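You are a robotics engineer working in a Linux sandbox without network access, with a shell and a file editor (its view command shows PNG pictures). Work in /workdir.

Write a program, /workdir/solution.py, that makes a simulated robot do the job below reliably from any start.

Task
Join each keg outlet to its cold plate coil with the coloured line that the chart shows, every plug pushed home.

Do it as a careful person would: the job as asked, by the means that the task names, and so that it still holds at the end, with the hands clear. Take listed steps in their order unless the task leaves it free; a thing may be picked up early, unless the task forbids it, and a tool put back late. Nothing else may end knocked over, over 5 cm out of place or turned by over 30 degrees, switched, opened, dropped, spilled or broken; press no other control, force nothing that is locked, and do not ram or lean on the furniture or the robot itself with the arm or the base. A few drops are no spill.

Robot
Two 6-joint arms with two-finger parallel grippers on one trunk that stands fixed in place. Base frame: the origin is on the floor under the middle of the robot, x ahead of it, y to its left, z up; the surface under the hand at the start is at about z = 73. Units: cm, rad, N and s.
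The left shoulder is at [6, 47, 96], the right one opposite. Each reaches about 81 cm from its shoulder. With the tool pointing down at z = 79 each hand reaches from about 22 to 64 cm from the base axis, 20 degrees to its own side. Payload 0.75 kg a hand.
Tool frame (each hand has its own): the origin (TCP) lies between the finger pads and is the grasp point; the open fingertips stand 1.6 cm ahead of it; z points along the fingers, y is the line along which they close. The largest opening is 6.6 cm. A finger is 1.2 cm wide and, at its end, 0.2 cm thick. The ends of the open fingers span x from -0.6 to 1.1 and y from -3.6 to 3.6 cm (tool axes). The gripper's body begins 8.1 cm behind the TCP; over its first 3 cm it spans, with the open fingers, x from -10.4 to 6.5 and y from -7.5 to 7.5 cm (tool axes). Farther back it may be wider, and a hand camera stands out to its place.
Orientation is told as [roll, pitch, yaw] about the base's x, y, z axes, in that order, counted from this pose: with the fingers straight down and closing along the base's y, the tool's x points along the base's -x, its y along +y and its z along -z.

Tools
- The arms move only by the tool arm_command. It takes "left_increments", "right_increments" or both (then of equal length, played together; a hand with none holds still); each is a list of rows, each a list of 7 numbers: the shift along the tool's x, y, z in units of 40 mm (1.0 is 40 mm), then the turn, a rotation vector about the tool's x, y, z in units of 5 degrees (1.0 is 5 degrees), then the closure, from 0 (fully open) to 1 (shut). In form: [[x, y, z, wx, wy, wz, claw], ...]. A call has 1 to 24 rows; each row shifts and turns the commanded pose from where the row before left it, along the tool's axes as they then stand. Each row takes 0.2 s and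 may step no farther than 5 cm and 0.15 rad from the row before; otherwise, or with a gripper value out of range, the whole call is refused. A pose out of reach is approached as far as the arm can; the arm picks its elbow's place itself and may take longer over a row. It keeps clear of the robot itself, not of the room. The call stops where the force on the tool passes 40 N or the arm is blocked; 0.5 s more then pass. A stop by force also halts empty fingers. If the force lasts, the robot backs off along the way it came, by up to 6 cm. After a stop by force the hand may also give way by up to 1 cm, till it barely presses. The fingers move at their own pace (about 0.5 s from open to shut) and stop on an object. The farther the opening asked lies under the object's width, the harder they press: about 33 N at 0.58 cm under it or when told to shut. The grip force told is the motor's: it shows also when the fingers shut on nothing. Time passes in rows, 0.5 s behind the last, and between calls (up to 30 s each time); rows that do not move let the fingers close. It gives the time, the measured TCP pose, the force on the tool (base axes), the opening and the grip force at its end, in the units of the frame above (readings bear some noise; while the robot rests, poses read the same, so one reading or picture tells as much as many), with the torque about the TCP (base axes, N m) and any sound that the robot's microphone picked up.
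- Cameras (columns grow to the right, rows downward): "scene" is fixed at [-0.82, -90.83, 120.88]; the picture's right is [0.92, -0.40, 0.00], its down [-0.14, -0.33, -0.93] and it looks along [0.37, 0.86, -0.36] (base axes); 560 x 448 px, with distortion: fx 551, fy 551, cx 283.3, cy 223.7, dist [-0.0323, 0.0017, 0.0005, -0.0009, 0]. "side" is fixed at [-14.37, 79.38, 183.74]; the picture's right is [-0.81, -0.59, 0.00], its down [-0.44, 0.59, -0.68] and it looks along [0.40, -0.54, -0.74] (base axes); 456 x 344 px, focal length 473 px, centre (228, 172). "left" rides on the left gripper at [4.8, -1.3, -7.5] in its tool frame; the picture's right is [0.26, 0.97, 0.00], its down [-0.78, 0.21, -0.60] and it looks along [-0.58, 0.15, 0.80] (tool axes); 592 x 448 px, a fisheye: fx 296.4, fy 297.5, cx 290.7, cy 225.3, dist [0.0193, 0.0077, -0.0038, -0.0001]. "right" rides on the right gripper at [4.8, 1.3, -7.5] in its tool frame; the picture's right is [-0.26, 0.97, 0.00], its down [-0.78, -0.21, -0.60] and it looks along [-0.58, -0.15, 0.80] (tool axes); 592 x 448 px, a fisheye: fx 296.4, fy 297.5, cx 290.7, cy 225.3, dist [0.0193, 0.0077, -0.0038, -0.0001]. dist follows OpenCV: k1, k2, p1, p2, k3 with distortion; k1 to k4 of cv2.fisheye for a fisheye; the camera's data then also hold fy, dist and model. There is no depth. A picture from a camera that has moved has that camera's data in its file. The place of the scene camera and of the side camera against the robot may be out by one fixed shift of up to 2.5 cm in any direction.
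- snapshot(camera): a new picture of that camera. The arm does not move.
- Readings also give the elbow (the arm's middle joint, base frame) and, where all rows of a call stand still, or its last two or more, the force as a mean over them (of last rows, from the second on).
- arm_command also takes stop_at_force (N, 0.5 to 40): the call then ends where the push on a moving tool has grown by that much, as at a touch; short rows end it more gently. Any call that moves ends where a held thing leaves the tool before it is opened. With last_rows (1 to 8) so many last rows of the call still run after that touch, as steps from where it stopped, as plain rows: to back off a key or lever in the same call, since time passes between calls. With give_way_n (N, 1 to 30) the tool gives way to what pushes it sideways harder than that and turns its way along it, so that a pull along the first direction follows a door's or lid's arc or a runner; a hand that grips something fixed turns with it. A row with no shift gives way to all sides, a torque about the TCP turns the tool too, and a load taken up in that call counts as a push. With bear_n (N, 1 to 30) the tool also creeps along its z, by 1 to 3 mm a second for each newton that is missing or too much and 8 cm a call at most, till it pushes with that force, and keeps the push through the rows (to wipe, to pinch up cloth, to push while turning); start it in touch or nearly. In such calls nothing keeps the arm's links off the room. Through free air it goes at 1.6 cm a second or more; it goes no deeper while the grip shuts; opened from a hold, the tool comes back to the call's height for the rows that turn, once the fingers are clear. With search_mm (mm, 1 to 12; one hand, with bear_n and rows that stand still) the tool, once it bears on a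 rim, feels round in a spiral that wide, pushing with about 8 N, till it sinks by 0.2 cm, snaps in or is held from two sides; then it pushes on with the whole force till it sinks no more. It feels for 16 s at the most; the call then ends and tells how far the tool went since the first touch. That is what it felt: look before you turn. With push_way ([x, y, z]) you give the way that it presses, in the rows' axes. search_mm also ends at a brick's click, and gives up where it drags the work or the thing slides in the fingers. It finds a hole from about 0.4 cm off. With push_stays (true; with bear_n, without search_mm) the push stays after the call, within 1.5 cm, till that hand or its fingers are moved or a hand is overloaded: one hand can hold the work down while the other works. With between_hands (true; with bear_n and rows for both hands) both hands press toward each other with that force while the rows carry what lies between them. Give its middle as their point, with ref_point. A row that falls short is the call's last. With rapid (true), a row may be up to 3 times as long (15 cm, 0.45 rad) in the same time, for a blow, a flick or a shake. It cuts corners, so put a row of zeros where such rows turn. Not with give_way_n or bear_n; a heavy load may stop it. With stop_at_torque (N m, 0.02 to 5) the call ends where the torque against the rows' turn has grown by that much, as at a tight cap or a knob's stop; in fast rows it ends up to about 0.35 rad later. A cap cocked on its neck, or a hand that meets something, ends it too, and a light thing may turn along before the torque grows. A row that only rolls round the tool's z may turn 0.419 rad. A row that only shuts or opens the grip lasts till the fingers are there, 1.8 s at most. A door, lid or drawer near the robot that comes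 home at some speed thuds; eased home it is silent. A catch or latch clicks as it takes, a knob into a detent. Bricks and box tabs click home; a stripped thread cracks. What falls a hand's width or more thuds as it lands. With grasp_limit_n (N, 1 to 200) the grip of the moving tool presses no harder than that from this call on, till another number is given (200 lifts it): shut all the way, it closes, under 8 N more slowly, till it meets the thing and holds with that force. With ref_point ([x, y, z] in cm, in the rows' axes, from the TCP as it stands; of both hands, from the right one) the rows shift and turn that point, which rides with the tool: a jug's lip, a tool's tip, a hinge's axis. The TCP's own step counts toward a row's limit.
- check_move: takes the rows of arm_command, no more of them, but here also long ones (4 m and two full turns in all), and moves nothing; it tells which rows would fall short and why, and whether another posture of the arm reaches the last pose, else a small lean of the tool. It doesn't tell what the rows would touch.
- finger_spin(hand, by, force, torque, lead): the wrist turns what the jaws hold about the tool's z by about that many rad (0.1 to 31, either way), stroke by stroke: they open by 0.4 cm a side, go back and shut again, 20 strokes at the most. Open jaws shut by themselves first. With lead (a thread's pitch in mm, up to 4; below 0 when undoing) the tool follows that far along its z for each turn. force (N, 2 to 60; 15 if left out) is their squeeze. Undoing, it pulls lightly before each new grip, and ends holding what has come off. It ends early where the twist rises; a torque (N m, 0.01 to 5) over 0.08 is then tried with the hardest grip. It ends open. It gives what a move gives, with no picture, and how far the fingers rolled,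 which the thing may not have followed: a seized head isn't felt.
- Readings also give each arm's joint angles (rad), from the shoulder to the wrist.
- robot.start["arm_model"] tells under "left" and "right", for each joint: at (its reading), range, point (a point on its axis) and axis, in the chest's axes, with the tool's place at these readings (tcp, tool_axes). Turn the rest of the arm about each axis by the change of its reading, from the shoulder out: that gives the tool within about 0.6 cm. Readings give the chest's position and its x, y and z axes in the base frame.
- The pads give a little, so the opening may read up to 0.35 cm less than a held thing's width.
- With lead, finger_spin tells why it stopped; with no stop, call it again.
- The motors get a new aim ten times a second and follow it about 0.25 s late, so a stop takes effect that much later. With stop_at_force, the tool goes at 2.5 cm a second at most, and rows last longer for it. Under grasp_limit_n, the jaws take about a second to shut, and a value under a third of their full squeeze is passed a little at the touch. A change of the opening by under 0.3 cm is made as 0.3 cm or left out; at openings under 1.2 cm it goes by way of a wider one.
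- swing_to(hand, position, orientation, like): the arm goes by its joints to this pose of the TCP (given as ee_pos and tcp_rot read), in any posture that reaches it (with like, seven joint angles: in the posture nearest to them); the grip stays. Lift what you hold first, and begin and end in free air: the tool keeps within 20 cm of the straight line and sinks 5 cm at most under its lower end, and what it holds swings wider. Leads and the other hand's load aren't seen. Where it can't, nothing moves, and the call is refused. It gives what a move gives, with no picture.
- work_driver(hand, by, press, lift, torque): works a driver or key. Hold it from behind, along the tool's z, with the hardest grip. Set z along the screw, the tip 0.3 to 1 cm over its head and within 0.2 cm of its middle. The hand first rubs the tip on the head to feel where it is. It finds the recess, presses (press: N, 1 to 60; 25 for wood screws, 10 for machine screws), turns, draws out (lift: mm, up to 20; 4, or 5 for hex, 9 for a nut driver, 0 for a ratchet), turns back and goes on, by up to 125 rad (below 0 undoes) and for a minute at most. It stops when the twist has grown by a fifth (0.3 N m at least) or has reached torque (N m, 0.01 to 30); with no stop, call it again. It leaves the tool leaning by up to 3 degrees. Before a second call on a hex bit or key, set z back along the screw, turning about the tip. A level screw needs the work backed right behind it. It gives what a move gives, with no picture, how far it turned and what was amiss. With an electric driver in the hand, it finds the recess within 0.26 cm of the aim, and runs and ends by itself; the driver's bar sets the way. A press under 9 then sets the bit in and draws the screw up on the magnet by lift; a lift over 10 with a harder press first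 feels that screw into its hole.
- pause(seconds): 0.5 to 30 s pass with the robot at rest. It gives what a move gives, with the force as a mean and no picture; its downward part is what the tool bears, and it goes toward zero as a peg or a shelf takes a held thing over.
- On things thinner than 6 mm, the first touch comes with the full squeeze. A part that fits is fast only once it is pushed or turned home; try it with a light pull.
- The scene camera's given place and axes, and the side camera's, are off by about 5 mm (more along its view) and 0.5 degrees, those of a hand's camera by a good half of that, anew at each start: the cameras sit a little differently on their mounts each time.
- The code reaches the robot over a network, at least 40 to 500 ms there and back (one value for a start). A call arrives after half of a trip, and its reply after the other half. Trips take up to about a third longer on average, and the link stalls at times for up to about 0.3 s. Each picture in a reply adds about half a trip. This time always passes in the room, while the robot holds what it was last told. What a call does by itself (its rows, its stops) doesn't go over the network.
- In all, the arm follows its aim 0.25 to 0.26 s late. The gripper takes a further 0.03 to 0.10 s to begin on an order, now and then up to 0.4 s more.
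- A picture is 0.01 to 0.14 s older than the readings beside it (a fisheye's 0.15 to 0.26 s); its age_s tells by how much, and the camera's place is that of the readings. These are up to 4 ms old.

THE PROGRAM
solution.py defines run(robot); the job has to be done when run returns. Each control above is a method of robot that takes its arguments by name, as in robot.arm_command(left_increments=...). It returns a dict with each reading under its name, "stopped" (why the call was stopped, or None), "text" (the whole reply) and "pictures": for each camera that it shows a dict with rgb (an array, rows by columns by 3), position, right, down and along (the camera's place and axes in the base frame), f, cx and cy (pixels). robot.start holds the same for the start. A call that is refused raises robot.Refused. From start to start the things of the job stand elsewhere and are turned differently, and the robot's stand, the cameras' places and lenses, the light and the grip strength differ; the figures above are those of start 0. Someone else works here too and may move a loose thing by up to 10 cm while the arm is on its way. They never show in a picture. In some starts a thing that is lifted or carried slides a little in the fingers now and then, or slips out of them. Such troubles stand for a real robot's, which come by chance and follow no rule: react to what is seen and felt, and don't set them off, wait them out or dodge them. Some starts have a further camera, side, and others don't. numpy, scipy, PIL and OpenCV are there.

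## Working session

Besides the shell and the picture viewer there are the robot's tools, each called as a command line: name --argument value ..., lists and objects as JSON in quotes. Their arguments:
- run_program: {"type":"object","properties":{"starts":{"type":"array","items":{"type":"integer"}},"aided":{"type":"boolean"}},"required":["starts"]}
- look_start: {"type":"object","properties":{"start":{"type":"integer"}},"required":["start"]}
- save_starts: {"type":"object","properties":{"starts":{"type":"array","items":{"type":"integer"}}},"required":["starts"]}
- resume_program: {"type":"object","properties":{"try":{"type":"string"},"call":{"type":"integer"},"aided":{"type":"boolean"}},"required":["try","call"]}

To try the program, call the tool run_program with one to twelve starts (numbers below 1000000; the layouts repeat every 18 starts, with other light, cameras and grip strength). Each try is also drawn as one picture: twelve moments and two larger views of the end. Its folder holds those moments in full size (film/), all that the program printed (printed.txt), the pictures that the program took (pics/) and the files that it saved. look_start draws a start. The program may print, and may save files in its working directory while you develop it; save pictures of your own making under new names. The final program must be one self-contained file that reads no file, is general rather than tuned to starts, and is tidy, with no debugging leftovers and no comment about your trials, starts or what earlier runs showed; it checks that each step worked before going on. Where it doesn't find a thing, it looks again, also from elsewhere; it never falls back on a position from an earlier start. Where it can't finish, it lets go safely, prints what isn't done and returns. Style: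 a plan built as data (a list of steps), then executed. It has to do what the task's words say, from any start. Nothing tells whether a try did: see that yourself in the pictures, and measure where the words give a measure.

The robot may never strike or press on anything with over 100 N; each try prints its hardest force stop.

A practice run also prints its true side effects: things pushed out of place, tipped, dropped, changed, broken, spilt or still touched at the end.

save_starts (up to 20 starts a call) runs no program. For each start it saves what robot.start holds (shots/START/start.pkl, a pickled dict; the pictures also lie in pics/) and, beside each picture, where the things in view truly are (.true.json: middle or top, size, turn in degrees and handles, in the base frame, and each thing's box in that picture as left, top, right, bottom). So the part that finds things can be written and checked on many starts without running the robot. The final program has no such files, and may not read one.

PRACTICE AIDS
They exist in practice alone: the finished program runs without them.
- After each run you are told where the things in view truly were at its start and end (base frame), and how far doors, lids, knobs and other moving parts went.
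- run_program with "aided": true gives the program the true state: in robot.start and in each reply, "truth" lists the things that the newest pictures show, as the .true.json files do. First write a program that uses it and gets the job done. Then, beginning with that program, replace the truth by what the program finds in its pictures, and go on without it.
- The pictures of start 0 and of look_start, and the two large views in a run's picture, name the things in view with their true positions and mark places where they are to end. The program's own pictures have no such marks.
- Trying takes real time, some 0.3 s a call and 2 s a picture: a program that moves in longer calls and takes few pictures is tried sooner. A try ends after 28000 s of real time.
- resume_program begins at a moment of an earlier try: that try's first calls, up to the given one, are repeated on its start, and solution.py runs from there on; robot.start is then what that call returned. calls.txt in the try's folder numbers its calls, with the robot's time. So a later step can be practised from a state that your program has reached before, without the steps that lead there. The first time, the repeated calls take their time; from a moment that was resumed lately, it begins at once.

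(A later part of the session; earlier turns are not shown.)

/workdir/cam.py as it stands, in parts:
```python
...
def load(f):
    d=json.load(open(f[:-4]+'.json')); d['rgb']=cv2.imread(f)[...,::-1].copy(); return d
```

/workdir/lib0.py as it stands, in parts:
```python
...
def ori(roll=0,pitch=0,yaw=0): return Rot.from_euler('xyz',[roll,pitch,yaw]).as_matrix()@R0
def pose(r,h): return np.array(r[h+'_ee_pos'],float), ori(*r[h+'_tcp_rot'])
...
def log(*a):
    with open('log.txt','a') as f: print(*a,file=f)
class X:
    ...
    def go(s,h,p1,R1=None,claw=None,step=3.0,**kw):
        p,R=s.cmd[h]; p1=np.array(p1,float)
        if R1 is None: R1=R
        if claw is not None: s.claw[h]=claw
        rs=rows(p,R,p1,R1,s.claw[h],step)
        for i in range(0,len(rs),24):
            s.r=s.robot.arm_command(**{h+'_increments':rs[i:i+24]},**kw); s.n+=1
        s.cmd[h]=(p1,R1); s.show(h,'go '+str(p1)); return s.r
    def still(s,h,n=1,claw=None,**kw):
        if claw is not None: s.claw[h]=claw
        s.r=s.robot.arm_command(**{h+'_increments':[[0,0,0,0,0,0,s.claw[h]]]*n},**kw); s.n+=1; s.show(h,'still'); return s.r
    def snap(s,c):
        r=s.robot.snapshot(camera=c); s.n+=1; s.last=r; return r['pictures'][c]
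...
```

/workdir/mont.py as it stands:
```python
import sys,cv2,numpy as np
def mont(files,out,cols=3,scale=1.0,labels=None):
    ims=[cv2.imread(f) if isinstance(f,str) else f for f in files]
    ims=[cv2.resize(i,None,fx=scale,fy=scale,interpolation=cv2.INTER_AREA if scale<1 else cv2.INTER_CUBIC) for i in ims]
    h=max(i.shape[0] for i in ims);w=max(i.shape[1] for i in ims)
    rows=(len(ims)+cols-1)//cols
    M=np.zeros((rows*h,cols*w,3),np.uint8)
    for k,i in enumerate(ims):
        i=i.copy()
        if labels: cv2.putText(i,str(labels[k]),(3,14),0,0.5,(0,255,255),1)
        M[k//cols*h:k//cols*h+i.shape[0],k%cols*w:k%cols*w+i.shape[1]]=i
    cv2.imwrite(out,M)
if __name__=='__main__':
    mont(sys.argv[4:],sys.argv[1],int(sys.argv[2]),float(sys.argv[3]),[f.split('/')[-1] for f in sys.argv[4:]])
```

```bash
cd /workdir; cat t_ring.py t_plug.py; cat t4.py
```

```text
from cam import *
import pickle,sys
from scipy.optimize import least_squares
from mont import mont
def sample(img,uv):
    uv=np.asarray(uv,np.float32); sh=uv.shape[:-1]
    m=uv.reshape(-1,sh[-1],2)
    o=cv2.remap(img,m[...,0],m[...,1],cv2.INTER_LINEAR,borderMode=cv2.BORDER_REPLICATE)
    return o.reshape(sh+img.shape[2:])
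def tmpl(r,px):
    n=int(r*1.3/px); g=np.arange(-n,n+1)*px; d=np.hypot(*np.meshgrid(g,g))/r
    t=1-((d<0.42)|((d>0.63)&(d<1))).astype(np.float32)
    return cv2.GaussianBlur(t,(0,0),0.09*r/px)
def rings(c):
    g=np.log(c.rgb.astype(np.float32).mean(2)+12)
    px=0.1; ys=np.arange(45,-45,-px); zs=np.arange(88,66,-px)
    Y,Z=np.meshgrid(ys,zs); P=np.stack([np.full_like(Y,56),Y,Z],-1)
    uv=c.proj(P); V=sample(g,uv)
    best=np.zeros_like(V)
    for r in (0.8,0.9,1.0,1.1):
        t=tmpl(r,px); n=len(t)//2
        s=cv2.matchTemplate(V,t,cv2.TM_CCOEFF_NORMED); best[n:-n,n:-n]=np.maximum(best[n:-n,n:-n],s)
    pk=np.argwhere((best==cv2.dilate(best,np.ones((15,15))))&(best>0.62))
    return [(P[i,j],best[i,j]) for i,j in sorted(pk,key=lambda p:p[1])],V
if __name__=='__main__':
  ims=[]
  for s in (0,3,7):
    for L in pickle.load(open(f'runs/004_start{s}/log.pkl','rb'))['log']:
        if L['tag'] in('box',):
            c=Cam(L['pic']); R,V=rings(c)
            print(s,L['h'],L['tag'],[(round(p[1],1),round(p[2],1),round(float(v),2)) for p,v in R].__repr__().replace('np.float64',''))
            ims.append(cv2.cvtColor(np.clip(np.exp(V),0,255).astype(np.uint8),cv2.COLOR_GRAY2BGR))
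  mont(ims,'v/a.png',2,1)
from cam import *
from t_ring import sample
import pickle
from scipy.optimize import least_squares
from mont import mont
def unit(v): v=np.asarray(v,float); return v/np.linalg.norm(v,axis=-1,keepdims=True)
def table_colour(c):
    im=c.rgb[::3,::3].reshape(-1,3).astype(np.float32)+1
    a=np.log(im[:,0]/im[:,1]); b=np.log(im[:,2]/im[:,1])
    m=(a>0.14)&(a<0.42)&(b>-0.52)&(b<-0.18)&(im[:,1]>55)
    return np.median(im[m],0)
def classes(c):
    tab=table_colour(c)
    q=np.log((cv2.GaussianBlur(c.rgb.astype(np.float32),(0,0),0.7)+8)/(tab+8))
    a=q[...,0]-q[...,1]; b=q[...,2]-q[...,1]; L=q.mean(-1)
    warm=-b+0.35*np.abs(a)
    M={'green':(a<-0.5)&(b<0.25),'blue':(b>0.55)&(a<-0.33),
       'yellow':(b<-0.27)&(a<0.04)&(a>-0.45)&(q[...,1]>-0.35),
       'orange':(a-b>0.42)&(a>=0.04)&(q[...,0]>-0.3),
       'black':(L<-0.35)&(b>0.04)&(b<0.55)&(a>-0.45)&(a<0.02)}
    M['grey']=(L>=-0.35)&(b>0.13)&(b<0.55)&(a>-0.45)&(a<-0.08)
    return M
PAL=dict(green=(0,200,0),blue=(255,0,0),yellow=(0,255,255),orange=(0,128,255),black=(0,0,0),grey=(255,255,255))
def show(c):
    M=classes(c); o=np.full(c.rgb.shape,128,np.uint8)
    for k,m in M.items(): o[m]=PAL[k]
    return o
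if __name__=='__main__':
    ims=[]
    for i in range(18):
        h=('left','right')[i%2]; c=Cam(load(f'shots/{i}/pics/000_{h}.png')); ims.append(show(c)[:230])
    mont(ims,'v/a.png',3,1,list(range(18)))

SHAPE=dict(s0=-2.7,s1=-1.9,s2=1.1,s3=2.7,c0=0.40,c1=0.48,rp=0.29,rb=0.8,fil=0.08)
def outline(eye,centre,axis,S=SHAPE):
    parts=[(S['s0'],S['c0'],S['s1'],S['c1']),(S['s1'],S['rb'],S['s2'],S['rb']),(S['s2'],S['rp'],S['s3'],S['rp'])]
    D=eye-centre; Da=D@axis; u=D-Da*axis; Dp=np.linalg.norm(u); u=u/Dp; w=np.cross(axis,u)
    out=[]
    for k,(sa,ra,sb,rb) in enumerate(parts):
        sl=(rb-ra)/(sb-sa); ph=np.arccos(np.clip((ra+sl*(Da-sa))/Dp,-1,1))
        n=(4,12,5)[k]
        for f in (np.arange(n)+1)/(n+1):
            for sg in(-1,1): out.append((sa+f*(sb-sa),ra+f*(rb-ra),sg*ph,0,k))
        for s,r,o in((sa,ra,-1),(sb,rb,1)):
            root=(k==0 and o==1) or (k==2 and o==-1)
            fil=0 if root or k==0 else S['fil']*(1 if k==1 else 0.6)
            near=root or (Da-s)*o<0
            for f in np.linspace(-.75,.75,(5,11,5)[k]):
                out.append((s-o*fil*0.3,r-fil*0.3,f*ph if near else np.pi+f*(np.pi-ph),1,k))
    s,r,ph,rim,k=np.array(out).T
    return s,r,ph,rim,k,u,w,parts
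def fit_plug(c,img,centre,axis,reach=(5,3,2,2),S=SHAPE,free_shape=False,zfix=None):
    for R in reach:
        s,r,ph,rim,k,u,w,parts=outline(c.p,centre,axis,S)
        er=np.cos(ph)[:,None]*u+np.sin(ph)[:,None]*w; P=centre+s[:,None]*axis+r[:,None]*er
        T=np.where(rim[:,None]>0,np.cross(axis,er),axis)
        Q=P[:,None]+unit(c.p-P)[:,None]*np.arange(.1,3.5,.1)[:,None]-centre
        qs=Q@axis; qr=np.linalg.norm(Q-qs[...,None]*axis,axis=-1)
        hid=np.zeros(len(P),bool)
        for j,(sa,ra,sb,rb) in enumerate(parts+[(S['s0']-1.5,.32,S['s0'],.32)]):
            hid|=((qs>sa-.05)&(qs<sb+.05)&(qr<ra+(rb-ra)*(qs-sa)/(sb-sa)+.03)).any(1)&(k!=j)&~((rim>0)&(k!=1)&(abs(s-(S['s1']+S['s2'])/2)<2)&(j==1)&~((qs>sa+.05)&(qs<sb-.05)&(qr<ra)).any(1))
        keep=~hid
        uv=c.proj(P); t=unit(c.proj(P+.02*T)-uv); n=np.stack([-t[:,1],t[:,0]],1)
        o=np.arange(-R-1,R+1.01,.25)
        prof=sample(img,uv[:,None]+n[:,None]*o[:,None])
        g=np.linalg.norm(prof[:,4:]-prof[:,:-4],axis=-1); oo=o[2:-2]
        gw=g*np.exp(-.5*(oo/(R*.9))**2); pk=np.zeros_like(g,bool); pk[:,1:-1]=(g[:,1:-1]>=g[:,2:])&(g[:,1:-1]>=g[:,:-2])
        j=np.argmax(gw*pk,1); i=np.arange(len(j)); keep&=pk[i,j]&(uv[:,1]>3)
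        win=np.clip(g-0.7*g[i,j][:,None],0,None)*(abs(oo-oo[j][:,None])<1.3)
        off=(win*oo).sum(1)/(win.sum(1)+1e-9); st=g[i,j]
        wt=np.clip(st/12,0,1)*keep; tgt=uv+n*off[:,None]
        keys=['s1','s2','c0','c1','rp','s0'] if free_shape else []
        def model(x):
            Rr=Rot.from_rotvec(x[3]*u+x[4]*w).as_matrix()
            if keys:
                S2=dict(S,**{kk:S[kk]+x[5+m] for m,kk in enumerate(keys)}); s2,r2,*_=outline(c.p,centre,axis,S2)
                return centre+x[:3]+(s2[:,None]*axis+r2[:,None]*er)@Rr.T
            return centre+x[:3]+(P-centre)@Rr.T
        def res(x):
            e=((c.proj(model(x))-tgt)*n).sum(1)*wt
            pr=[x[3]*2,x[4]*2] if zfix is None else [(centre[2]+x[2]-zfix)*5,(Rot.from_rotvec(x[3]*u+x[4]*w).apply(axis))[2]*10]
            return np.r_[e,pr,x[5:]*.1]
        sol=least_squares(res,np.zeros(5+len(keys)),loss='cauchy',f_scale=max(.4,R/5),max_nfev=12); x=sol.x
        centre=centre+x[:3]; axis=Rot.from_rotvec(x[3]*u+x[4]*w).apply(axis)
        if keys: S=dict(S,**{kk:S[kk]+x[5+m] for m,kk in enumerate(keys)})
    e=sol.fun[:len(P)]
    return dict(centre=centre,axis=axis,q=float(((abs(e)<.8)&(wt>.5)).sum()/(~hid).sum()),uv=c.proj(P[~hid]),tgt=tgt[keep],S=S)
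def edge_image(c):
    f=cv2.GaussianBlur(c.rgb.astype(np.float32),(0,0),0.7)
    return np.dstack([f[...,0]-f[...,1],f[...,2]-f[...,1],f.mean(2)*0.6])
def find_plugs(c,colours=('green','blue','yellow','orange','black')):
    M=classes(c); out=[]
    X,Y=np.meshgrid(np.arange(14,64,.2),np.arange(-62,62,.2),indexing='ij'); G=np.stack([X,Y,X*0+73.8],-1); uv=c.proj(G)
    ok=(uv[...,0]>3)&(uv[...,0]<588)&(uv[...,1]>3)&(uv[...,1]<440)
    grey=cv2.GaussianBlur(M['grey'].astype(np.float32),(0,0),.7)
    for col in colours:
        m=cv2.GaussianBlur(M[col].astype(np.float32),(0,0),.7); top=sample(m,uv)*ok
        b=cv2.GaussianBlur(top,(0,0),3.5)-cv2.GaussianBlur(top,(0,0),10)*.6
        pk=np.argwhere((b==cv2.dilate(b,np.ones((11,11))))&(b>.3)); pk=sorted(pk,key=lambda p:-b[tuple(p)])[:25]
        for i,j in pk:
            A,Sx,Tx=[v.ravel() for v in np.meshgrid(np.radians(np.arange(0,360,8)),np.arange(-.6,1.3,.3),(-.3,0,.3))]
            ax=np.stack([np.cos(A),np.sin(A),A*0],1); C=G[i,j]+Sx[:,None]*ax+Tx[:,None]*np.cross(ax,[0,0,1])
            side=unit(np.cross(ax,c.p-C)); up=np.cross(side,ax)
            def at(img,ss,tt,h=0):
                s,t=[v.ravel() for v in np.meshgrid(ss,tt)]
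                return sample(img,c.proj(C[:,None]+s[:,None]*ax[:,None]+t[:,None]*side[:,None]+h*up[:,None])).mean(1)
            body=at(m,(-1.4,-.9,-.4,.1,.7),(-.5,0,.5),.3); clear=1-at(m,(-1.4,-.4,.6),(-1.2,1.2)); front=1-at(m,(2.3,2.9),(-.6,.6))*.5-at(m,(3.3,3.8),(0,))*.5
            collar=at(grey,(-2.4,-2.2),(-.15,.15),.4); cord=at(m,(-3.2,-3.6),(-.1,.1),.2)
            sc=body*clear*front*(.4+.6*collar)*(.5+.5*cord); k=sc.argmax()
            if sc[k]>.25 and all(np.linalg.norm(C[k]-o[2])>2 or o[0]!=col for o in out): out.append((col,float(sc[k]),C[k],ax[k]))
    return out
from t_plug import *
from t_ring import rings
import copy,sys
MOUNT={'left':np.array([4.8,-1.3,-7.5]),'right':np.array([4.8,1.3,-7.5])}
def fk(m,q):
    R=np.eye(3); t=np.zeros(3); P=[];A=[]
    for j in range(7):
        if j==2: continue
        a=R@unit(m['axis'][j]); p=R@m['point'][j]+t; P.append(p);A.append(a)
        D=Rot.from_rotvec(a*(q[j]-m['at'][j])).as_matrix(); R=D@R; t=D@(t-p)+p
    return np.array(P)+[0,0,96],np.array(A),R@m['tcp']+t+[0,0,96],R@np.array(m['tool_axes']).T
for s in (0,3,7):
    D=pickle.load(open(f'runs/004_start{s}/log.pkl','rb')); obs=[]
    for L in D['log']:
        c=Cam(L['pic']); E=edge_image(c); o=[]; h=L['h']
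        for col,sc,C,a in find_plugs(c):
            if sc<.6: continue
            T=min((np.array(t['centre']) for t in L['truth'] if t['name']==col+' line plug'),key=lambda t:np.linalg.norm(t-C))
            if np.linalg.norm(T-C)>5: continue
            f=fit_plug(c,E,C,a,reach=(3,2,2),zfix=73.8)
            if f['q']>.5: o.append((T,c.proj(f['centre'])))
        rg=[c.proj(p) for p,v in rings(c)[0] if v>.78 or (v>.63 and L['tag']=='box' and p[2]<77.6 and p[2]>72 and s==3)]
        P,A,tcp,Rt=fk(D['model'][h],L['r'][h+'_joint angles'])
        R=Rot.from_euler('xyz',L['r'][h+'_tcp_rot']).as_matrix()@np.diag([-1,1,-1.]); p=np.array(L['r'][h+'_ee_pos'])
        if s==0 and len(sys.argv)>1: print(h,(tcp-p).round(2),np.degrees(Rot.from_matrix(Rt@R.T).as_rotvec()).round(2),(c.p-p-R@MOUNT[h]).round(2))
        obs.append((L,c,o,rg,P,A,p,R,tcp,Rt))
    t=np.r_[4.5+5*np.arange(4,-1,-1),-4.5-5*np.arange(5)]; S=np.stack([t*0+53.5,t+{0:-5,3:-5,7:5}[s],t*0+77.5],1)
    for mode in('given','nominal','fk'):
     for h in('left','right'):
      def cam(ob,x):
        L,c,o,rg,P,A,p,R,tcp,Rt=ob; c=copy.copy(c)
        if mode=='nominal': c.p=p+R@MOUNT[h]
        if mode=='fk': c.p=tcp+Rt@MOUNT[h]
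        c.p=c.p+R@x[6:9]; c.R=Rot.from_rotvec(R@x[9:12]).as_matrix()@c.R
        for j in range(5,-1,-1):
            Dm=Rot.from_rotvec(A[j]*x[j]).as_matrix(); c.p=Dm@(c.p-P[j])+P[j]; c.R=Dm@c.R
        c.p=c.p+x[12:15]
        return c
      def res(x,use):
        r=[x[:6]*10,x[6:9]*2,x[9:12]*100,x[12:15]*1]
        for ob in obs:
            if ob[0]['h']!=h: continue
            cc=cam(ob,x)
            for T,uv in ob[2]: r.append((cc.proj(T)-uv))
            U=cc.proj(S)
            for uv in ob[3]: d=U-uv; r.append(d[np.linalg.norm(d,axis=1).argmin()]*use)
        return np.concatenate(r)
      x=least_squares(res,np.zeros(15),args=(0,)).x
      sol=least_squares(res,x,args=(1,),loss='soft_l1'); x=sol.x
      print(s,mode,h[0],np.degrees(x[:6]).round(1),x[6:9].round(2),np.degrees(x[9:12]).round(1),x[12:].round(2),'res',np.percentile(abs(sol.fun[15:]),[50,90]).round(2))
```

View /workdir/start0/pics/000_scene.png

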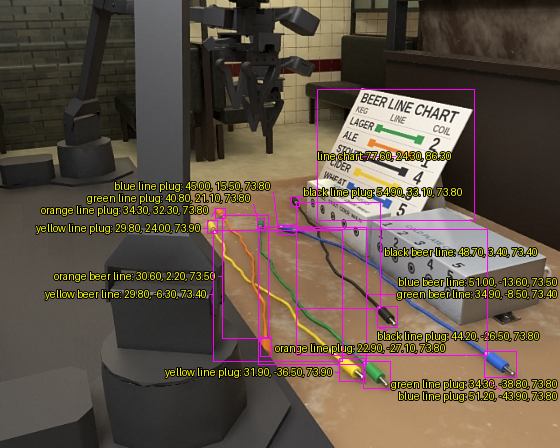

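```bash
cd /workdir; ls runs/004_start0 runs/004_start0/pics | head -60; python -c "
import pickle
D=pickle.load(open('runs/004_start0/log.pkl','rb'))
for i,L in enumerate(D['log']): print(i,L['tag'],L['h'],L['r'][L['h']+'_ee_pos'],L['r'][L['h']+'_tcp_rot'])
print(D['model'])
s=pickle.load(open('shots/0/start.pkl','rb')); print(s.keys()); print({k:v for k,v in s['pictures']['left'].items() if k!='rgb'})
"; cat shots/0/pics/000_scene.true.json | head -80
```

```text
runs/004_start0:
calls.txt
film
film.png
log.pkl
pics
printed.txt
solution.py

runs/004_start0/pics:
000_left.json
000_left.png
000_right.json
000_right.png
000_scene.json
000_scene.png
000_side.json
000_side.png
003_left.json
003_left.png
006_left.json
006_left.png
008_left.json
008_left.png
011_left.json
011_left.png
013_left.json
013_left.png
016_left.json
016_left.png
018_left.json
018_left.png
020_left.json
020_left.png
022_left.json
022_left.png
026_right.json
026_right.png
028_right.json
028_right.png
031_right.json
031_right.png
033_right.json
033_right.png
036_right.json
036_right.png
038_right.json
038_right.png
040_right.json
040_right.png
042_right.json
042_right.png
0 over left [28.14, 25.92, 105.94] [-0.007, -0.262, 0.0]
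1 over90 left [37.69, 24.14, 102.13] [-0.004, 0.0, 1.562]
2 box left [42.16, 11.97, 92.69] [-0.024, -0.791, 0.031]
3 chart left [46.0, 21.79, 105.68] [0.009, -1.039, 0.002]
4 box0 left [43.72, 12.08, 90.29] [0.0, -0.01, -0.003]
5 hover yellow line plug left [29.83, 23.92, 84.79] [0.005, -0.005, 1.568]
6 hover orange line plug left [34.27, 32.14, 84.52] [0.007, 0.0, 1.571]
7 hover green line plug left [40.54, 21.21, 85.11] [-0.002, 0.005, 1.569]
8 hover blue line plug left [44.95, 15.63, 85.04] [0.0, 0.004, 1.569]
9 over right [28.13, -25.99, 105.92] [0.009, -0.248, -0.004]
10 over90 right [37.85, -24.14, 102.03] [-0.003, 0.007, -1.564]
11 box right [42.18, -14.86, 92.47] [0.024, -0.783, -0.03]
12 box0 right [43.92, -15.04, 90.17] [0.007, -0.005, 0.001]
13 hover orange line plug right [23.08, -26.84, 84.76] [0.002, 0.004, -1.571]
14 hover yellow line plug right [31.63, -36.33, 84.81] [0.003, 0.009, -1.569]
15 hover green line plug right [34.13, -38.61, 84.74] [0.0, 0.01, -1.569]
16 hover black line plug right [43.86, -26.39, 84.9] [-0.004, 0.01, -1.569]
{'left': {'at': [0.77772, 0.39444, 0.0, 1.29643, 0.0, 1.46765, 0.77318], 'range': [[-3.05433, 3.05433], [-1.81514, 1.22173], [0.0, 0.0], [0.03491, 3.10669], [-3.05433, 3.05433], [-1.8326, 2.19911], [-3.05433, 3.05433]], 'point': [[6.0, 47.0, -4.81], [6.0, 47.0, 0.0], [6.0, 47.0, 0.0], [18.13, 35.05, 25.41], [32.28, 21.12, 23.01], [39.35, 14.16, 21.82], [39.23, 14.28, 11.34]], 'axis': [[0.0, 0.0, -1.0], [0.7016, 0.7125, 0.0], [0.0, 0.0, 0.0], [0.7016, 0.7125, 0.0], [-0.7074, 0.6966, 0.1197], [0.7016, 0.7125, 0.0001], [0.012, -0.0119, 0.9999]], 'slides': [False, False, False, False, False, False, False], 'tcp': [39.12, 14.39, 1.84], 'tool_axes': [[-0.9999, 0.0036, 0.0112], [0.0037, 0.9999, 0.0118], [-0.0112, 0.0119, -0.9999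]]}, 'right': {'at': [1.04842, 0.2131, 0.0, 1.25646, 0.00209, 1.68686, 1.04231], 'range': [[-3.05433, 3.05433], [-1.81514, 1.22173], [0.0, 0.0], [0.03491, 3.10669], [-3.05433, 3.05433], [-1.8326, 2.19911], [-3.05433, 3.05433]], 'point': [[6.0, -47.0, -4.8], [6.0, -47.0, 0.0], [6.0, -47.0, 0.0], [12.07, -36.46, 28.06], [22.0, -19.21, 30.08], [26.96, -10.59, 31.09], [26.87, -10.72, 20.62]], 'axis': [[0.0, 0.0, 1.0], [-0.8666, 0.499, 0.0], [0.0, 0.0, 0.0], [-0.8666, 0.499, 0.0], [0.4964, 0.8622, 0.101], [-0.8667, 0.4988, 0.002], [-0.0091, -0.0118, -0.9999]], 'slides': [False, False, False, False, False, False, False], 'tcp': [26.79, -10.83, 11.12], 'tool_axes': [[-1.0, -0.0055, 0.0084], [-0.0056, 0.9999, -0.0118], [-0.0083, -0.0118, -0.9999]]}}
dict_keys(['stopped', 'text', 'time_s', 'left_ee_pos', 'left_tcp_rot', 'left_contact_force', 'left_moment', 'left_grip_width', 'left_grip_force', 'left_joint angles', 'left_elbow', 'right_ee_pos', 'right_tcp_rot', 'right_contact_force', 'right_moment', 'right_grip_width', 'right_grip_force', 'right_joint angles', 'right_elbow', 'chest position', 'chest axes', 'pictures', 'arm_model'])
{'position': array([ 34.5 ,  13.15, 105.38]), 'right': array([-0.2521,  0.9676,  0.013 ]), 'down': array([0.7832, 0.196 , 0.5899]), 'along': array([ 0.5684,  0.1589, -0.8073]), 'f': 296.4, 'cx': 290.7, 'cy': 225.3, 'fy': 297.5, 'dist': array([ 0.0193,  0.0077, -0.0038, -0.0001]), 'model': 'fisheye', 'age_s': 0.172}
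{"time_s": 0.0, "things": [{"name": "green beer line", "centre": [34.9, -8.5, 73.4], "corners": [[39.8, 18.8, 73.8], [34.3, -36.3, 73.8], [34.3, -36.3, 73.8], [39.8, 18.8, 73.8]], "top_z": 73.8, "box": [258, 227, 366, 364]}, {"name": "green line plug", "centre": [40.8, 21.1, 73.8], "size": [1.6, 1.6, 5.4], "yaw": -23.0, "tilt": 90, "foot_top_z": [73.0, 74.6], "box": [257, 218, 264, 229]}, {"name": "green line plug", "centre": [34.3, -38.8, 73.8], "size": [1.6, 1.6, 5.4], "yaw": 180.0, "tilt": 90, "foot_top_z": [73.0, 74.6], "box": [363, 361, 390, 388]}, {"name": "orange beer line", "centre": [30.6, 2.2, 73.5], "corners": [[34.3, 29.8, 73.8], [23.8, -24.7, 73.8], [23.8, -24.7, 73.8], [34.3, 29.8, 73.8]], "top_z": 73.9, "box": [222, 215, 268, 338]}, {"name": "orange line plug", "centre": [34.3, 32.3, 73.8], "size": [1.6, 1.6, 5.4], "yaw": 178.0, "tilt": 90, "foot_top_z": [72.8, 74.8], "box": [215, 208, 225, 218]}, {"name": "orange line plug", "centre": [22.9, -27.1, 73.8], "size": [1.6, 1.6, 5.4], "yaw": -21.0, "tilt": 90, "foot_top_z": [72.8, 74.8], "box": [260, 337, 271, 356]}, {"name": "black beer line", "centre": [48.7, 3.4, 73.4], "corners": [[54.4, 30.6, 73.8], [44.4, -24.0, 73.8], [44.4, -24.0, 73.8], [54.4, 30.6, 73.8]], "top_z": 73.8, "box": [296, 202, 380, 308]}, {"name": "black line plug", "centre": [54.9, 33.1, 73.8], "size": [1.6, 1.6, 5.4], "yaw": 173.0, "tilt": 90, "foot_top_z": [73.0, 74.6], "box": [291, 196, 299, 206]}, {"name": "black line plug", "centre": [44.2, -26.5, 73.8], "size": [1.6, 1.6, 5.4], "yaw": 174.0, "tilt": 90, "foot_top_z": [73.0, 74.6], "box": [377, 306, 397, 327]}, {"name": "yellow beer line", "centre": [29.8, -6.3, 73.4], "corners": [[29.6, 21.5, 73.7], [29.6, 21.5, 73.7], [31.7, -34.1, 73.7], [31.7, -34.1, 73.7]], "top_z": 73.7, "box":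 [213, 230, 342, 361]}, {"name": "yellow line plug", "centre": [29.8, 24.0, 73.9], "size": [1.6, 1.6, 5.4], "yaw": -158.0, "tilt": 94, "foot_top_z": [72.8, 75.0], "box": [207, 220, 217, 233]}, {"name": "yellow line plug", "centre": [31.9, -36.5, 73.9], "size": [1.6, 1.6, 5.4], "yaw": -27.0, "tilt": 94, "foot_top_z": [72.8, 75.0], "box": [339, 358, 365, 381]}, {"name": "blue beer line", "centre": [51.0, -13.6, 73.5], "corners": [[46.1, 13.2, 73.9], [46.1, 13.2, 73.9], [51.2, -41.4, 73.8], [51.2, -41.4, 73.8]], "top_z": 74.0, "box": [296, 229, 487, 355]}, {"name": "blue line plug", "centre": [45.0, 15.5, 73.8], "size": [1.6, 1.6, 5.4], "yaw": -143.0, "tilt": 87, "foot_top_z": [72.7, 74.9], "box": [277, 225, 296, 234]}, {"name": "blue line plug", "centre": [51.2, -43.9, 73.8], "size": [1.6, 1.6, 5.4], "yaw": -1.0, "tilt": 90, "foot_top_z": [72.9, 74.7], "box": [484, 351, 516, 377]}, {"name": "line chart", "centre": [77.6, 24.3, 86.3], "size": [42.0, 19.3, 26.5], "yaw": -86.0, "tilt": 0, "foot_top_z": [73.0, 99.5], "box": [317, 89, 474, 220]}]}
```

```bash
cd /workdir; python mont.py v/a.png 3 1 runs/004_start0/pics/003_left.png runs/004_start0/pics/006_left.png runs/004_start0/pics/008_left.png runs/004_start0/pics/016_left.png runs/004_start0/pics/028_right.png runs/004_start0/pics/031_right.png; ls runs/005_start0/pics runs/003_start0/pics runs/008_start0/pics; cat runs/008_start0/log.txt | cut -c1-330
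```

```text
runs/003_start0/pics:
000_left.json
000_left.png
000_right.json
000_right.png
000_scene.json
000_scene.png
000_side.json
000_side.png
002_right.json
002_right.png
004_right.json
004_right.png
007_right.json
007_right.png
011_right.json
011_right.png
013_right.json
013_right.png
016_right.json
016_right.png
018_right.json
018_right.png
020_right.json
020_right.png
021_scene.json
021_scene.png

runs/005_start0/pics:
000_left.json
000_left.png
000_right.json
000_right.png
000_scene.json
000_scene.png
000_side.json
000_side.png
004_right.json
004_right.png
010_right.json
010_right.png
013_right.json
013_right.png
016_right.json
016_right.png
018_right.json
018_right.png
020_right.json
020_right.png
021_left.json
021_left.png
024_right.json
024_right.png
025_left.json
025_left.png
029_right.json
029_right.png
030_left.json
030_left.png
033_right.json
033_right.png
034_left.json
034_left.png
037_right.json
037_right.png
038_left.json
038_left.png

runs/008_start0/pics:
022_left.json
022_left.png
026_right.json
026_right.png
027_left.json
027_left.png
1 go [ 50.7 -24.2  78.3] 20.5 [50.39, -23.92, 78.53] [0.007, -0.169, -0.073] F [-2.2, -1.7, 0.7] w 1.46 32.8 [([50.7, -24.4, 77.5], 88)] []
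2 still 24.8 [51.62, -24.06, 78.52] [-0.014, -0.124, -0.047] F [-1.0, 0.2, -3.2] w 1.46 33.2 [([51.8, -24.5, 77.5], 90)] ['the right tool went since the first touch: [0.92, -0.11, -0.05]', 'stopped in row 19 (right hand): it sank and bears again, or is held from two sides; the commanded pose is now the measured one']
5 still 25.9 [51.63, -24.06, 78.52] [-0.014, -0.124, -0.047] F [-1.5, -0.2, -3.0] w 1.46 33.2 [([51.8, -24.5, 77.5], 90)] []
```

View /workdir/v/a.png

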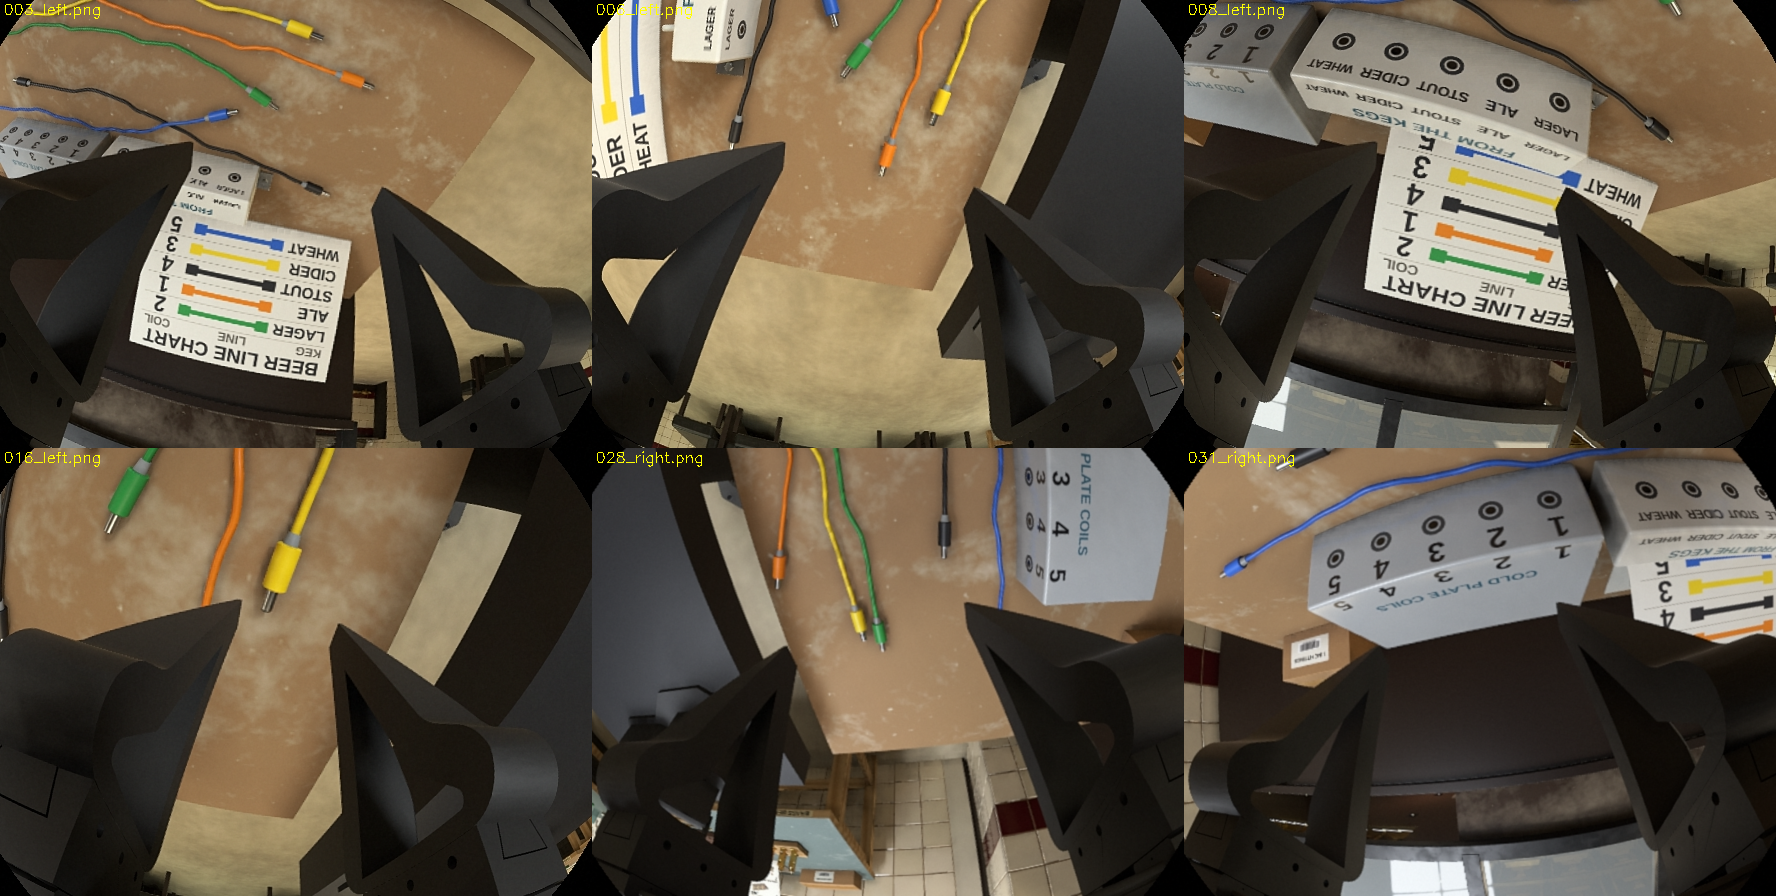

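```bash
cd /workdir; python mont.py v/a.png 3 1 runs/005_start0/pics/004_right.png runs/005_start0/pics/010_right.png runs/005_start0/pics/013_right.png runs/005_start0/pics/016_right.png runs/005_start0/pics/020_right.png runs/008_start0/pics/026_right.png; cat runs/005_start0/solution.py | sed -n '/^def run/,$p'; cat runs/005_start0/log.txt | cut -c1-260 | head -24
```

```text
def run(robot):
    x=X(robot); h='right'; d=np.radians
    x.go('left',[47,-6,84],ori(pitch=d(-40),yaw=-np.pi/2))
    x.go(h,[44.2,-26.2,82],ori(pitch=d(-10),yaw=d(-96)),claw=0.55)
    x.snap(h)
    x.go(h,[44.1,-26.1,76.5])
    x.go(h,[44.1,-26.1,73.5],step=0.3,stop_at_force=5)
    x.cmd[h]=(np.array([44.1,-26.1,x.r['right_ee_pos'][2]]),x.cmd[h][1])
    x.still(h,1,claw=1)
    x.go(h,[44.2,-26.5,80])
    x.snap(h)
    x.go(h,[45,-24.3,78.3],ori(pitch=d(-10),yaw=d(-4)))
    def centre():
        x.snap(h)
        return min((np.array(t['centre']) for t in x.last['truth'] if t['name']==x.watch),key=lambda c:np.linalg.norm(c-x.r['right_ee_pos']))
    x.go(h,x.cmd[h][0]+[1.5,0,0])
    for gx in(48,49.3,50.3):
        c=centre(); x.go(h,x.cmd[h][0]+np.array([gx,-24.5,77.5])-c)
    centre(); x.snap('left')
    for k in range(14):
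        x.go(h,x.cmd[h][0]+[0.4,0,0]); log('   cmd-act',x.cmd[h][0]-x.r['right_ee_pos'],x.r['right_joint angles'],x.r['right_moment'])
        if k%2: centre(); x.snap('left')
        if x.r['right_contact_force'][0]<-30: break
1 go [47. -6. 84.] 3.6 [46.87, -5.93, 84.15] [0.004, -0.694, -1.573] F [-3.2, 3.0, 0.0] w 6.61 0.1 [] []
2 go [ 44.2 -26.2  82. ] 7.3 [43.75, -26.03, 82.15] [-0.011, -0.17, -1.672] F [-2.2, -1.5, 0.7] w 3.0 0.1 [] []
4 go [ 44.1 -26.1  76.5] 8.3 [44.25, -25.74, 76.93] [-0.002, -0.162, -1.677] F [-0.1, 0.5, 1.2] w 3.0 0.0 [([44.2, -26.5, 73.8], 90)] []
5 go [ 44.1 -26.1  73.5] 10.7 [44.13, -25.81, 74.75] [-0.005, -0.167, -1.677] F [-0.3, 0.3, 1.9] w 3.02 0.1 [([44.2, -26.5, 73.8], 90)] ["stopped in row 9 (right hand): the force on the tool changed by as much as was asked; the commanded pose now lies on the r
6 still 11.7 [44.13, -25.79, 74.75] [-0.005, -0.166, -1.677] F [0.5, 0.5, 0.0] w 1.46 32.9 [([44.1, -26.5, 73.8], 90)] []
7 go [ 44.2 -26.5  80. ] 12.7 [44.0, -26.03, 79.23] [-0.012, -0.171, -1.672] F [2.4, 1.4, -1.4] w 1.46 33.5 [([43.9, -26.7, 78.3], 90)] []
9 go [ 45.  -24.3  78.3] 16.1 [44.74, -24.07, 77.68] [-0.003, -0.157, -0.073] F [3.8, 1.2, -1.4] w 1.46 32.8 [([45.0, -24.6, 76.6], 87)] []
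10 go [ 46.5 -24.3  78.3] 16.9 [46.23, -24.15, 78.51] [0.009, -0.171, -0.075] F [-2.4, 0.0, -0.5] w 1.46 32.9 [([46.5, -24.7, 77.4], 88)] []
12 go [ 47.9 -24.1  78.4] 17.8 [47.58, -23.86, 78.59] [0.009, -0.171, -0.073] F [-2.1, -1.5, 0.3] w 1.46 33.0 [([47.9, -24.4, 77.5], 88)] []
14 go [ 49.3 -24.2  78.4] 18.6 [49.04, -24.02, 78.66] [0.007, -0.17, -0.075] F [-2.0, -0.7, 0.8] w 1.46 32.7 [([49.3, -24.5, 77.6], 88)] []
16 go [ 50.2 -24.2  78.3] 19.5 [49.95, -23.99, 78.48] [0.007, -0.17, -0.073] F [-2.2, -1.7, 0.1] w 1.46 32.4 [([50.2, -24.5, 77.4], 88)] []
19 go [ 50.6 -24.2  78.3] 20.5 [50.33, -24.01, 78.51] [0.007, -0.17, -0.073] F [-1.8, -0.8, 0.5] w 1.46 33.1 [([50.6, -24.5, 77.5], 88)] []
   cmd-act [ 0.27 -0.19 -0.21] [0.513, 0.654, 0.0, 1.557, -0.122, 0.789, 0.665] [0.05, -0.03, 0.01]
20 go [ 51.  -24.2  78.3] 21.2 [50.65, -23.88, 78.56] [0.007, -0.17, -0.073] F [-3.3, -1.9, 0.3] w 1.46 32.7 [([50.9, -24.4, 77.5], 88)] []
   cmd-act [ 0.35 -0.32 -0.26] [0.511, 0.663, 0.0, 1.539, -0.12, 0.798, 0.661] [-0.01, -0.05, 0.01]
23 go [ 51.4 -24.2  78.3] 22.2 [50.68, -23.89, 78.52] [0.003, -0.16, -0.077] F [-8.8, -3.7, 5.6] w 1.46 33.1 [([50.9, -24.4, 77.5], 88)] []
   cmd-act [ 0.72 -0.31 -0.22] [0.511, 0.668, 0.0, 1.529, -0.119, 0.812, 0.661] [-0.04, -0.15, -0.11]
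24 go [ 51.8 -24.2  78.3] 23.0 [50.72, -23.88, 78.24] [-0.002, -0.148, -0.08] F [-13.0, -5.1, 3.8] w 1.46 32.9 [([50.9, -24.3, 77.3], 93)] []
   cmd-act [ 1.08 -0.32  0.06] [0.51, 0.682, 0.0, 1.513, -0.113, 0.827, 0.661] [-0.04, -0.09, -0.06]
27 go [ 52.2 -24.2  78.3] 23.9 [51.06, -23.92, 78.08] [-0.005, -0.143, -0.08] F [-14.0, -6.2, 5.0] w 1.46 32.9 [([51.2, -24.4, 77.1], 98)] []
   cmd-act [ 1.14 -0.28  0.22] [0.506, 0.696, 0.0, 1.491, -0.112, 0.841, 0.654] [0.02, -0.05, -0.12]
28 go [ 52.6 -24.2  78.3] 24.7 [51.14, -23.96, 77.87] [-0.011, -0.133, -0.082] F [-18.2, -6.8, 4.3] w 1.43 33.3 [([51.3, -24.4, 77.0], 102)] []
   cmd-act [ 1.46 -0.24  0.43] [0.504, 0.709, 0.0, 1.477, -0.108, 0.855, 0.653] [-0.05, -0.05, -0.13]
31 go [ 53.  -24.2  78.3] 25.7 [51.21, -23.97, 77.69] [-0.014, -0.124, -0.082] F [-19.6, -7.3, 4.4] w 1.43 33.2 [([51.3, -24.4, 76.8], 106)] []
```

View /workdir/v/a.png

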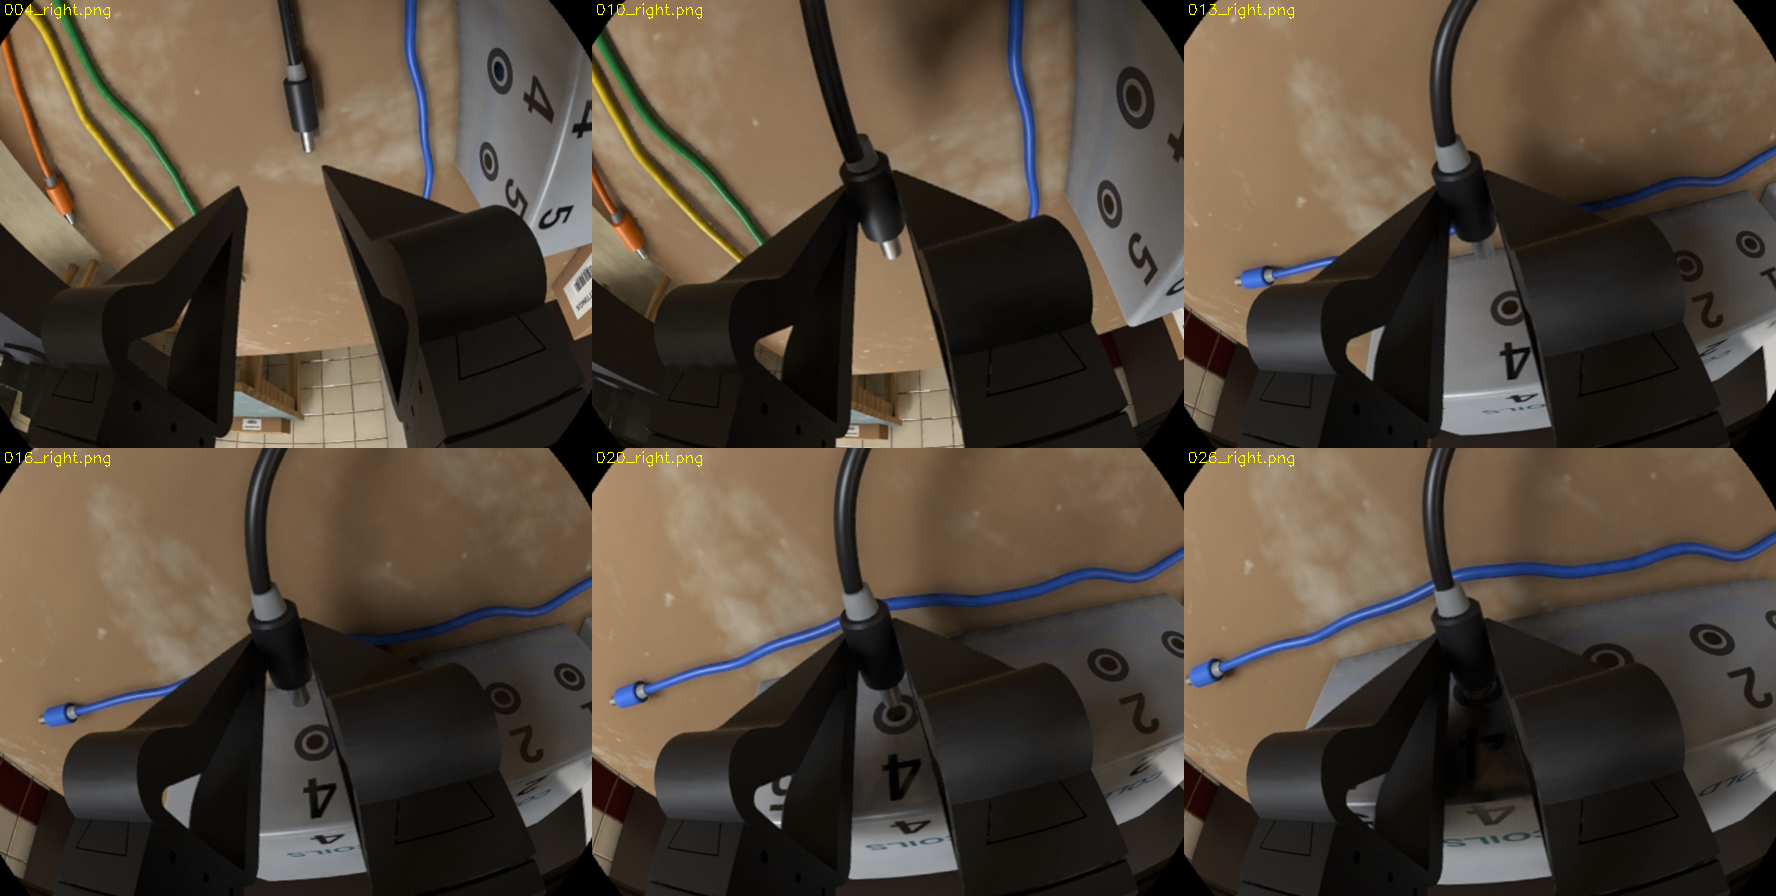

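```bash
cd /workdir; cat lib0.py - > solution.py <<'EOF'
def run(robot):
    x=X(robot); h='right'; d=np.radians
    x.go('left',[47,-6,86],ori(pitch=d(-40),yaw=-np.pi/2))
    x.go(h,[44.2,-25.5,82],ori(pitch=d(-20),yaw=d(-96)),claw=0.55)
    x.go(h,[44.1,-25.5,76.5])
    x.go(h,[44.1,-25.5,73.5],step=0.3,stop_at_force=5)
    x.cmd[h]=(np.array([44.1,-25.5,x.r['right_ee_pos'][2]]),x.cmd[h][1])
    x.snap(h)
    x.still(h,1,claw=1)
    x.go(h,[44.2,-26.5,80])
    x.go(h,[45,-24.3,78.3],ori(pitch=d(-20),yaw=d(-4)))
    def centre():
        x.snap(h)
        return min((np.array(t['centre']) for t in x.last['truth'] if t['name']==x.watch),key=lambda c:np.linalg.norm(c-x.r['right_ee_pos']))
    x.go(h,x.cmd[h][0]+[1.5,0,0])
    for gx in(48,49.3,50.6):
        c=centre(); x.go(h,x.cmd[h][0]+np.array([gx,-24.5,77.5])-c)
    centre(); x.snap('left')
    R=x.cmd[h][1]
    x.still(h,24,bear_n=15,search_mm=4,push_way=list(R.T@[1,0,0])); log(x.r['text'])
    centre(); x.snap('left')
    for f in (20,30):
        x.still(h,10,bear_n=f,push_way=list(R.T@[1,0,0])); log(x.r['text'][-300:])
        centre(); x.snap('left')
    x.cmd[h]=pose(x.r,h)
    x.go(h,x.cmd[h][0]+[-0.6,0,0],step=.2); centre()
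    x.go(h,x.cmd[h][0]+[0.5,0,0],step=.2)
    x.still(h,2,claw=0.55); centre()
    x.go(h,x.cmd[h][0]+[-1,0,5]); centre(); x.snap('left')
    x.still(h,10); centre()
EOF
```

```text
(no output)
```

run_program --starts '[0]' --aided true

```text
start 0: the program ran to its end; ended at 42 s after 36 calls; force stops 1, the hardest at 42 N; side effects: none; picture: runs/009_start0/film.png
truly, at the start (base frame, cm): green beer line middle [34.9, -8.5, 73.4]; green line plug middle [40.8, 21.1, 73.8], turned -23.0 degrees; green line plug middle [34.3, -38.8, 73.8], turned 180.0 degrees; orange beer line middle [30.6, 2.2, 73.5]; orange line plug middle [34.3, 32.3, 73.8], turned 178.0 degrees; orange line plug middle [22.9, -27.1, 73.8], turned -21.0 degrees; black beer line middle [48.7, 3.4, 73.4]; black line plug middle [54.9, 33.1, 73.8], turned 173.0 degrees; black line plug middle [44.2, -26.5, 73.8], turned 174.0 degrees; yellow beer line middle [29.8, -6.3, 73.4]; yellow line plug middle [29.8, 24.0, 73.9], turned -158.0 degrees; yellow line plug middle [31.9, -36.5, 73.9], turned -27.0 degrees; blue beer line middle [51.0, -13.6, 73.5]; blue line plug middle [45.0, 15.5, 73.8], turned -143.0 degrees; blue line plug middle [51.2, -43.9, 73.8], turned -1.0 degrees; line chart middle [77.6, 24.3, 86.3], turned -86.0 degrees
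truly, at the end (base frame, cm): green beer line middle [34.9, -8.5, 73.4]; green line plug middle [40.8, 21.1, 73.8], turned -23.0 degrees; green line plug middle [34.3, -38.8, 73.8], turned 180.0 degrees; orange beer line middle [30.6, 2.2, 73.5]; orange line plug middle [34.3, 32.3, 73.8], turned 178.0 degrees; orange line plug middle [22.9, -27.1, 73.8], turned -21.0 degrees; black beer line middle [45.7, -1.6, 74.1]; black line plug middle [54.0, 26.8, 73.8], turned -20.0 degrees; black line plug middle [51.8, -24.5, 77.4], turned -101.0 degrees; yellow beer line middle [29.8, -6.3, 73.4]; yellow line plug middle [29.8, 24.0, 73.9], turned -158.0 degrees; yellow line plug middle [31.9, -36.5, 73.9], turned -27.0 degrees; blue beer line middle [49.9, -13.7, 73.5]; blue line plug middle [44.3, 15.9, 73.9], turned -130.0 degrees; blue line plug middle [51.1, -44.0, 73.8], turned -1.0 degrees; line fittings carton middle [81.0, -51.0, 77.5], turned -94.0 degrees
```

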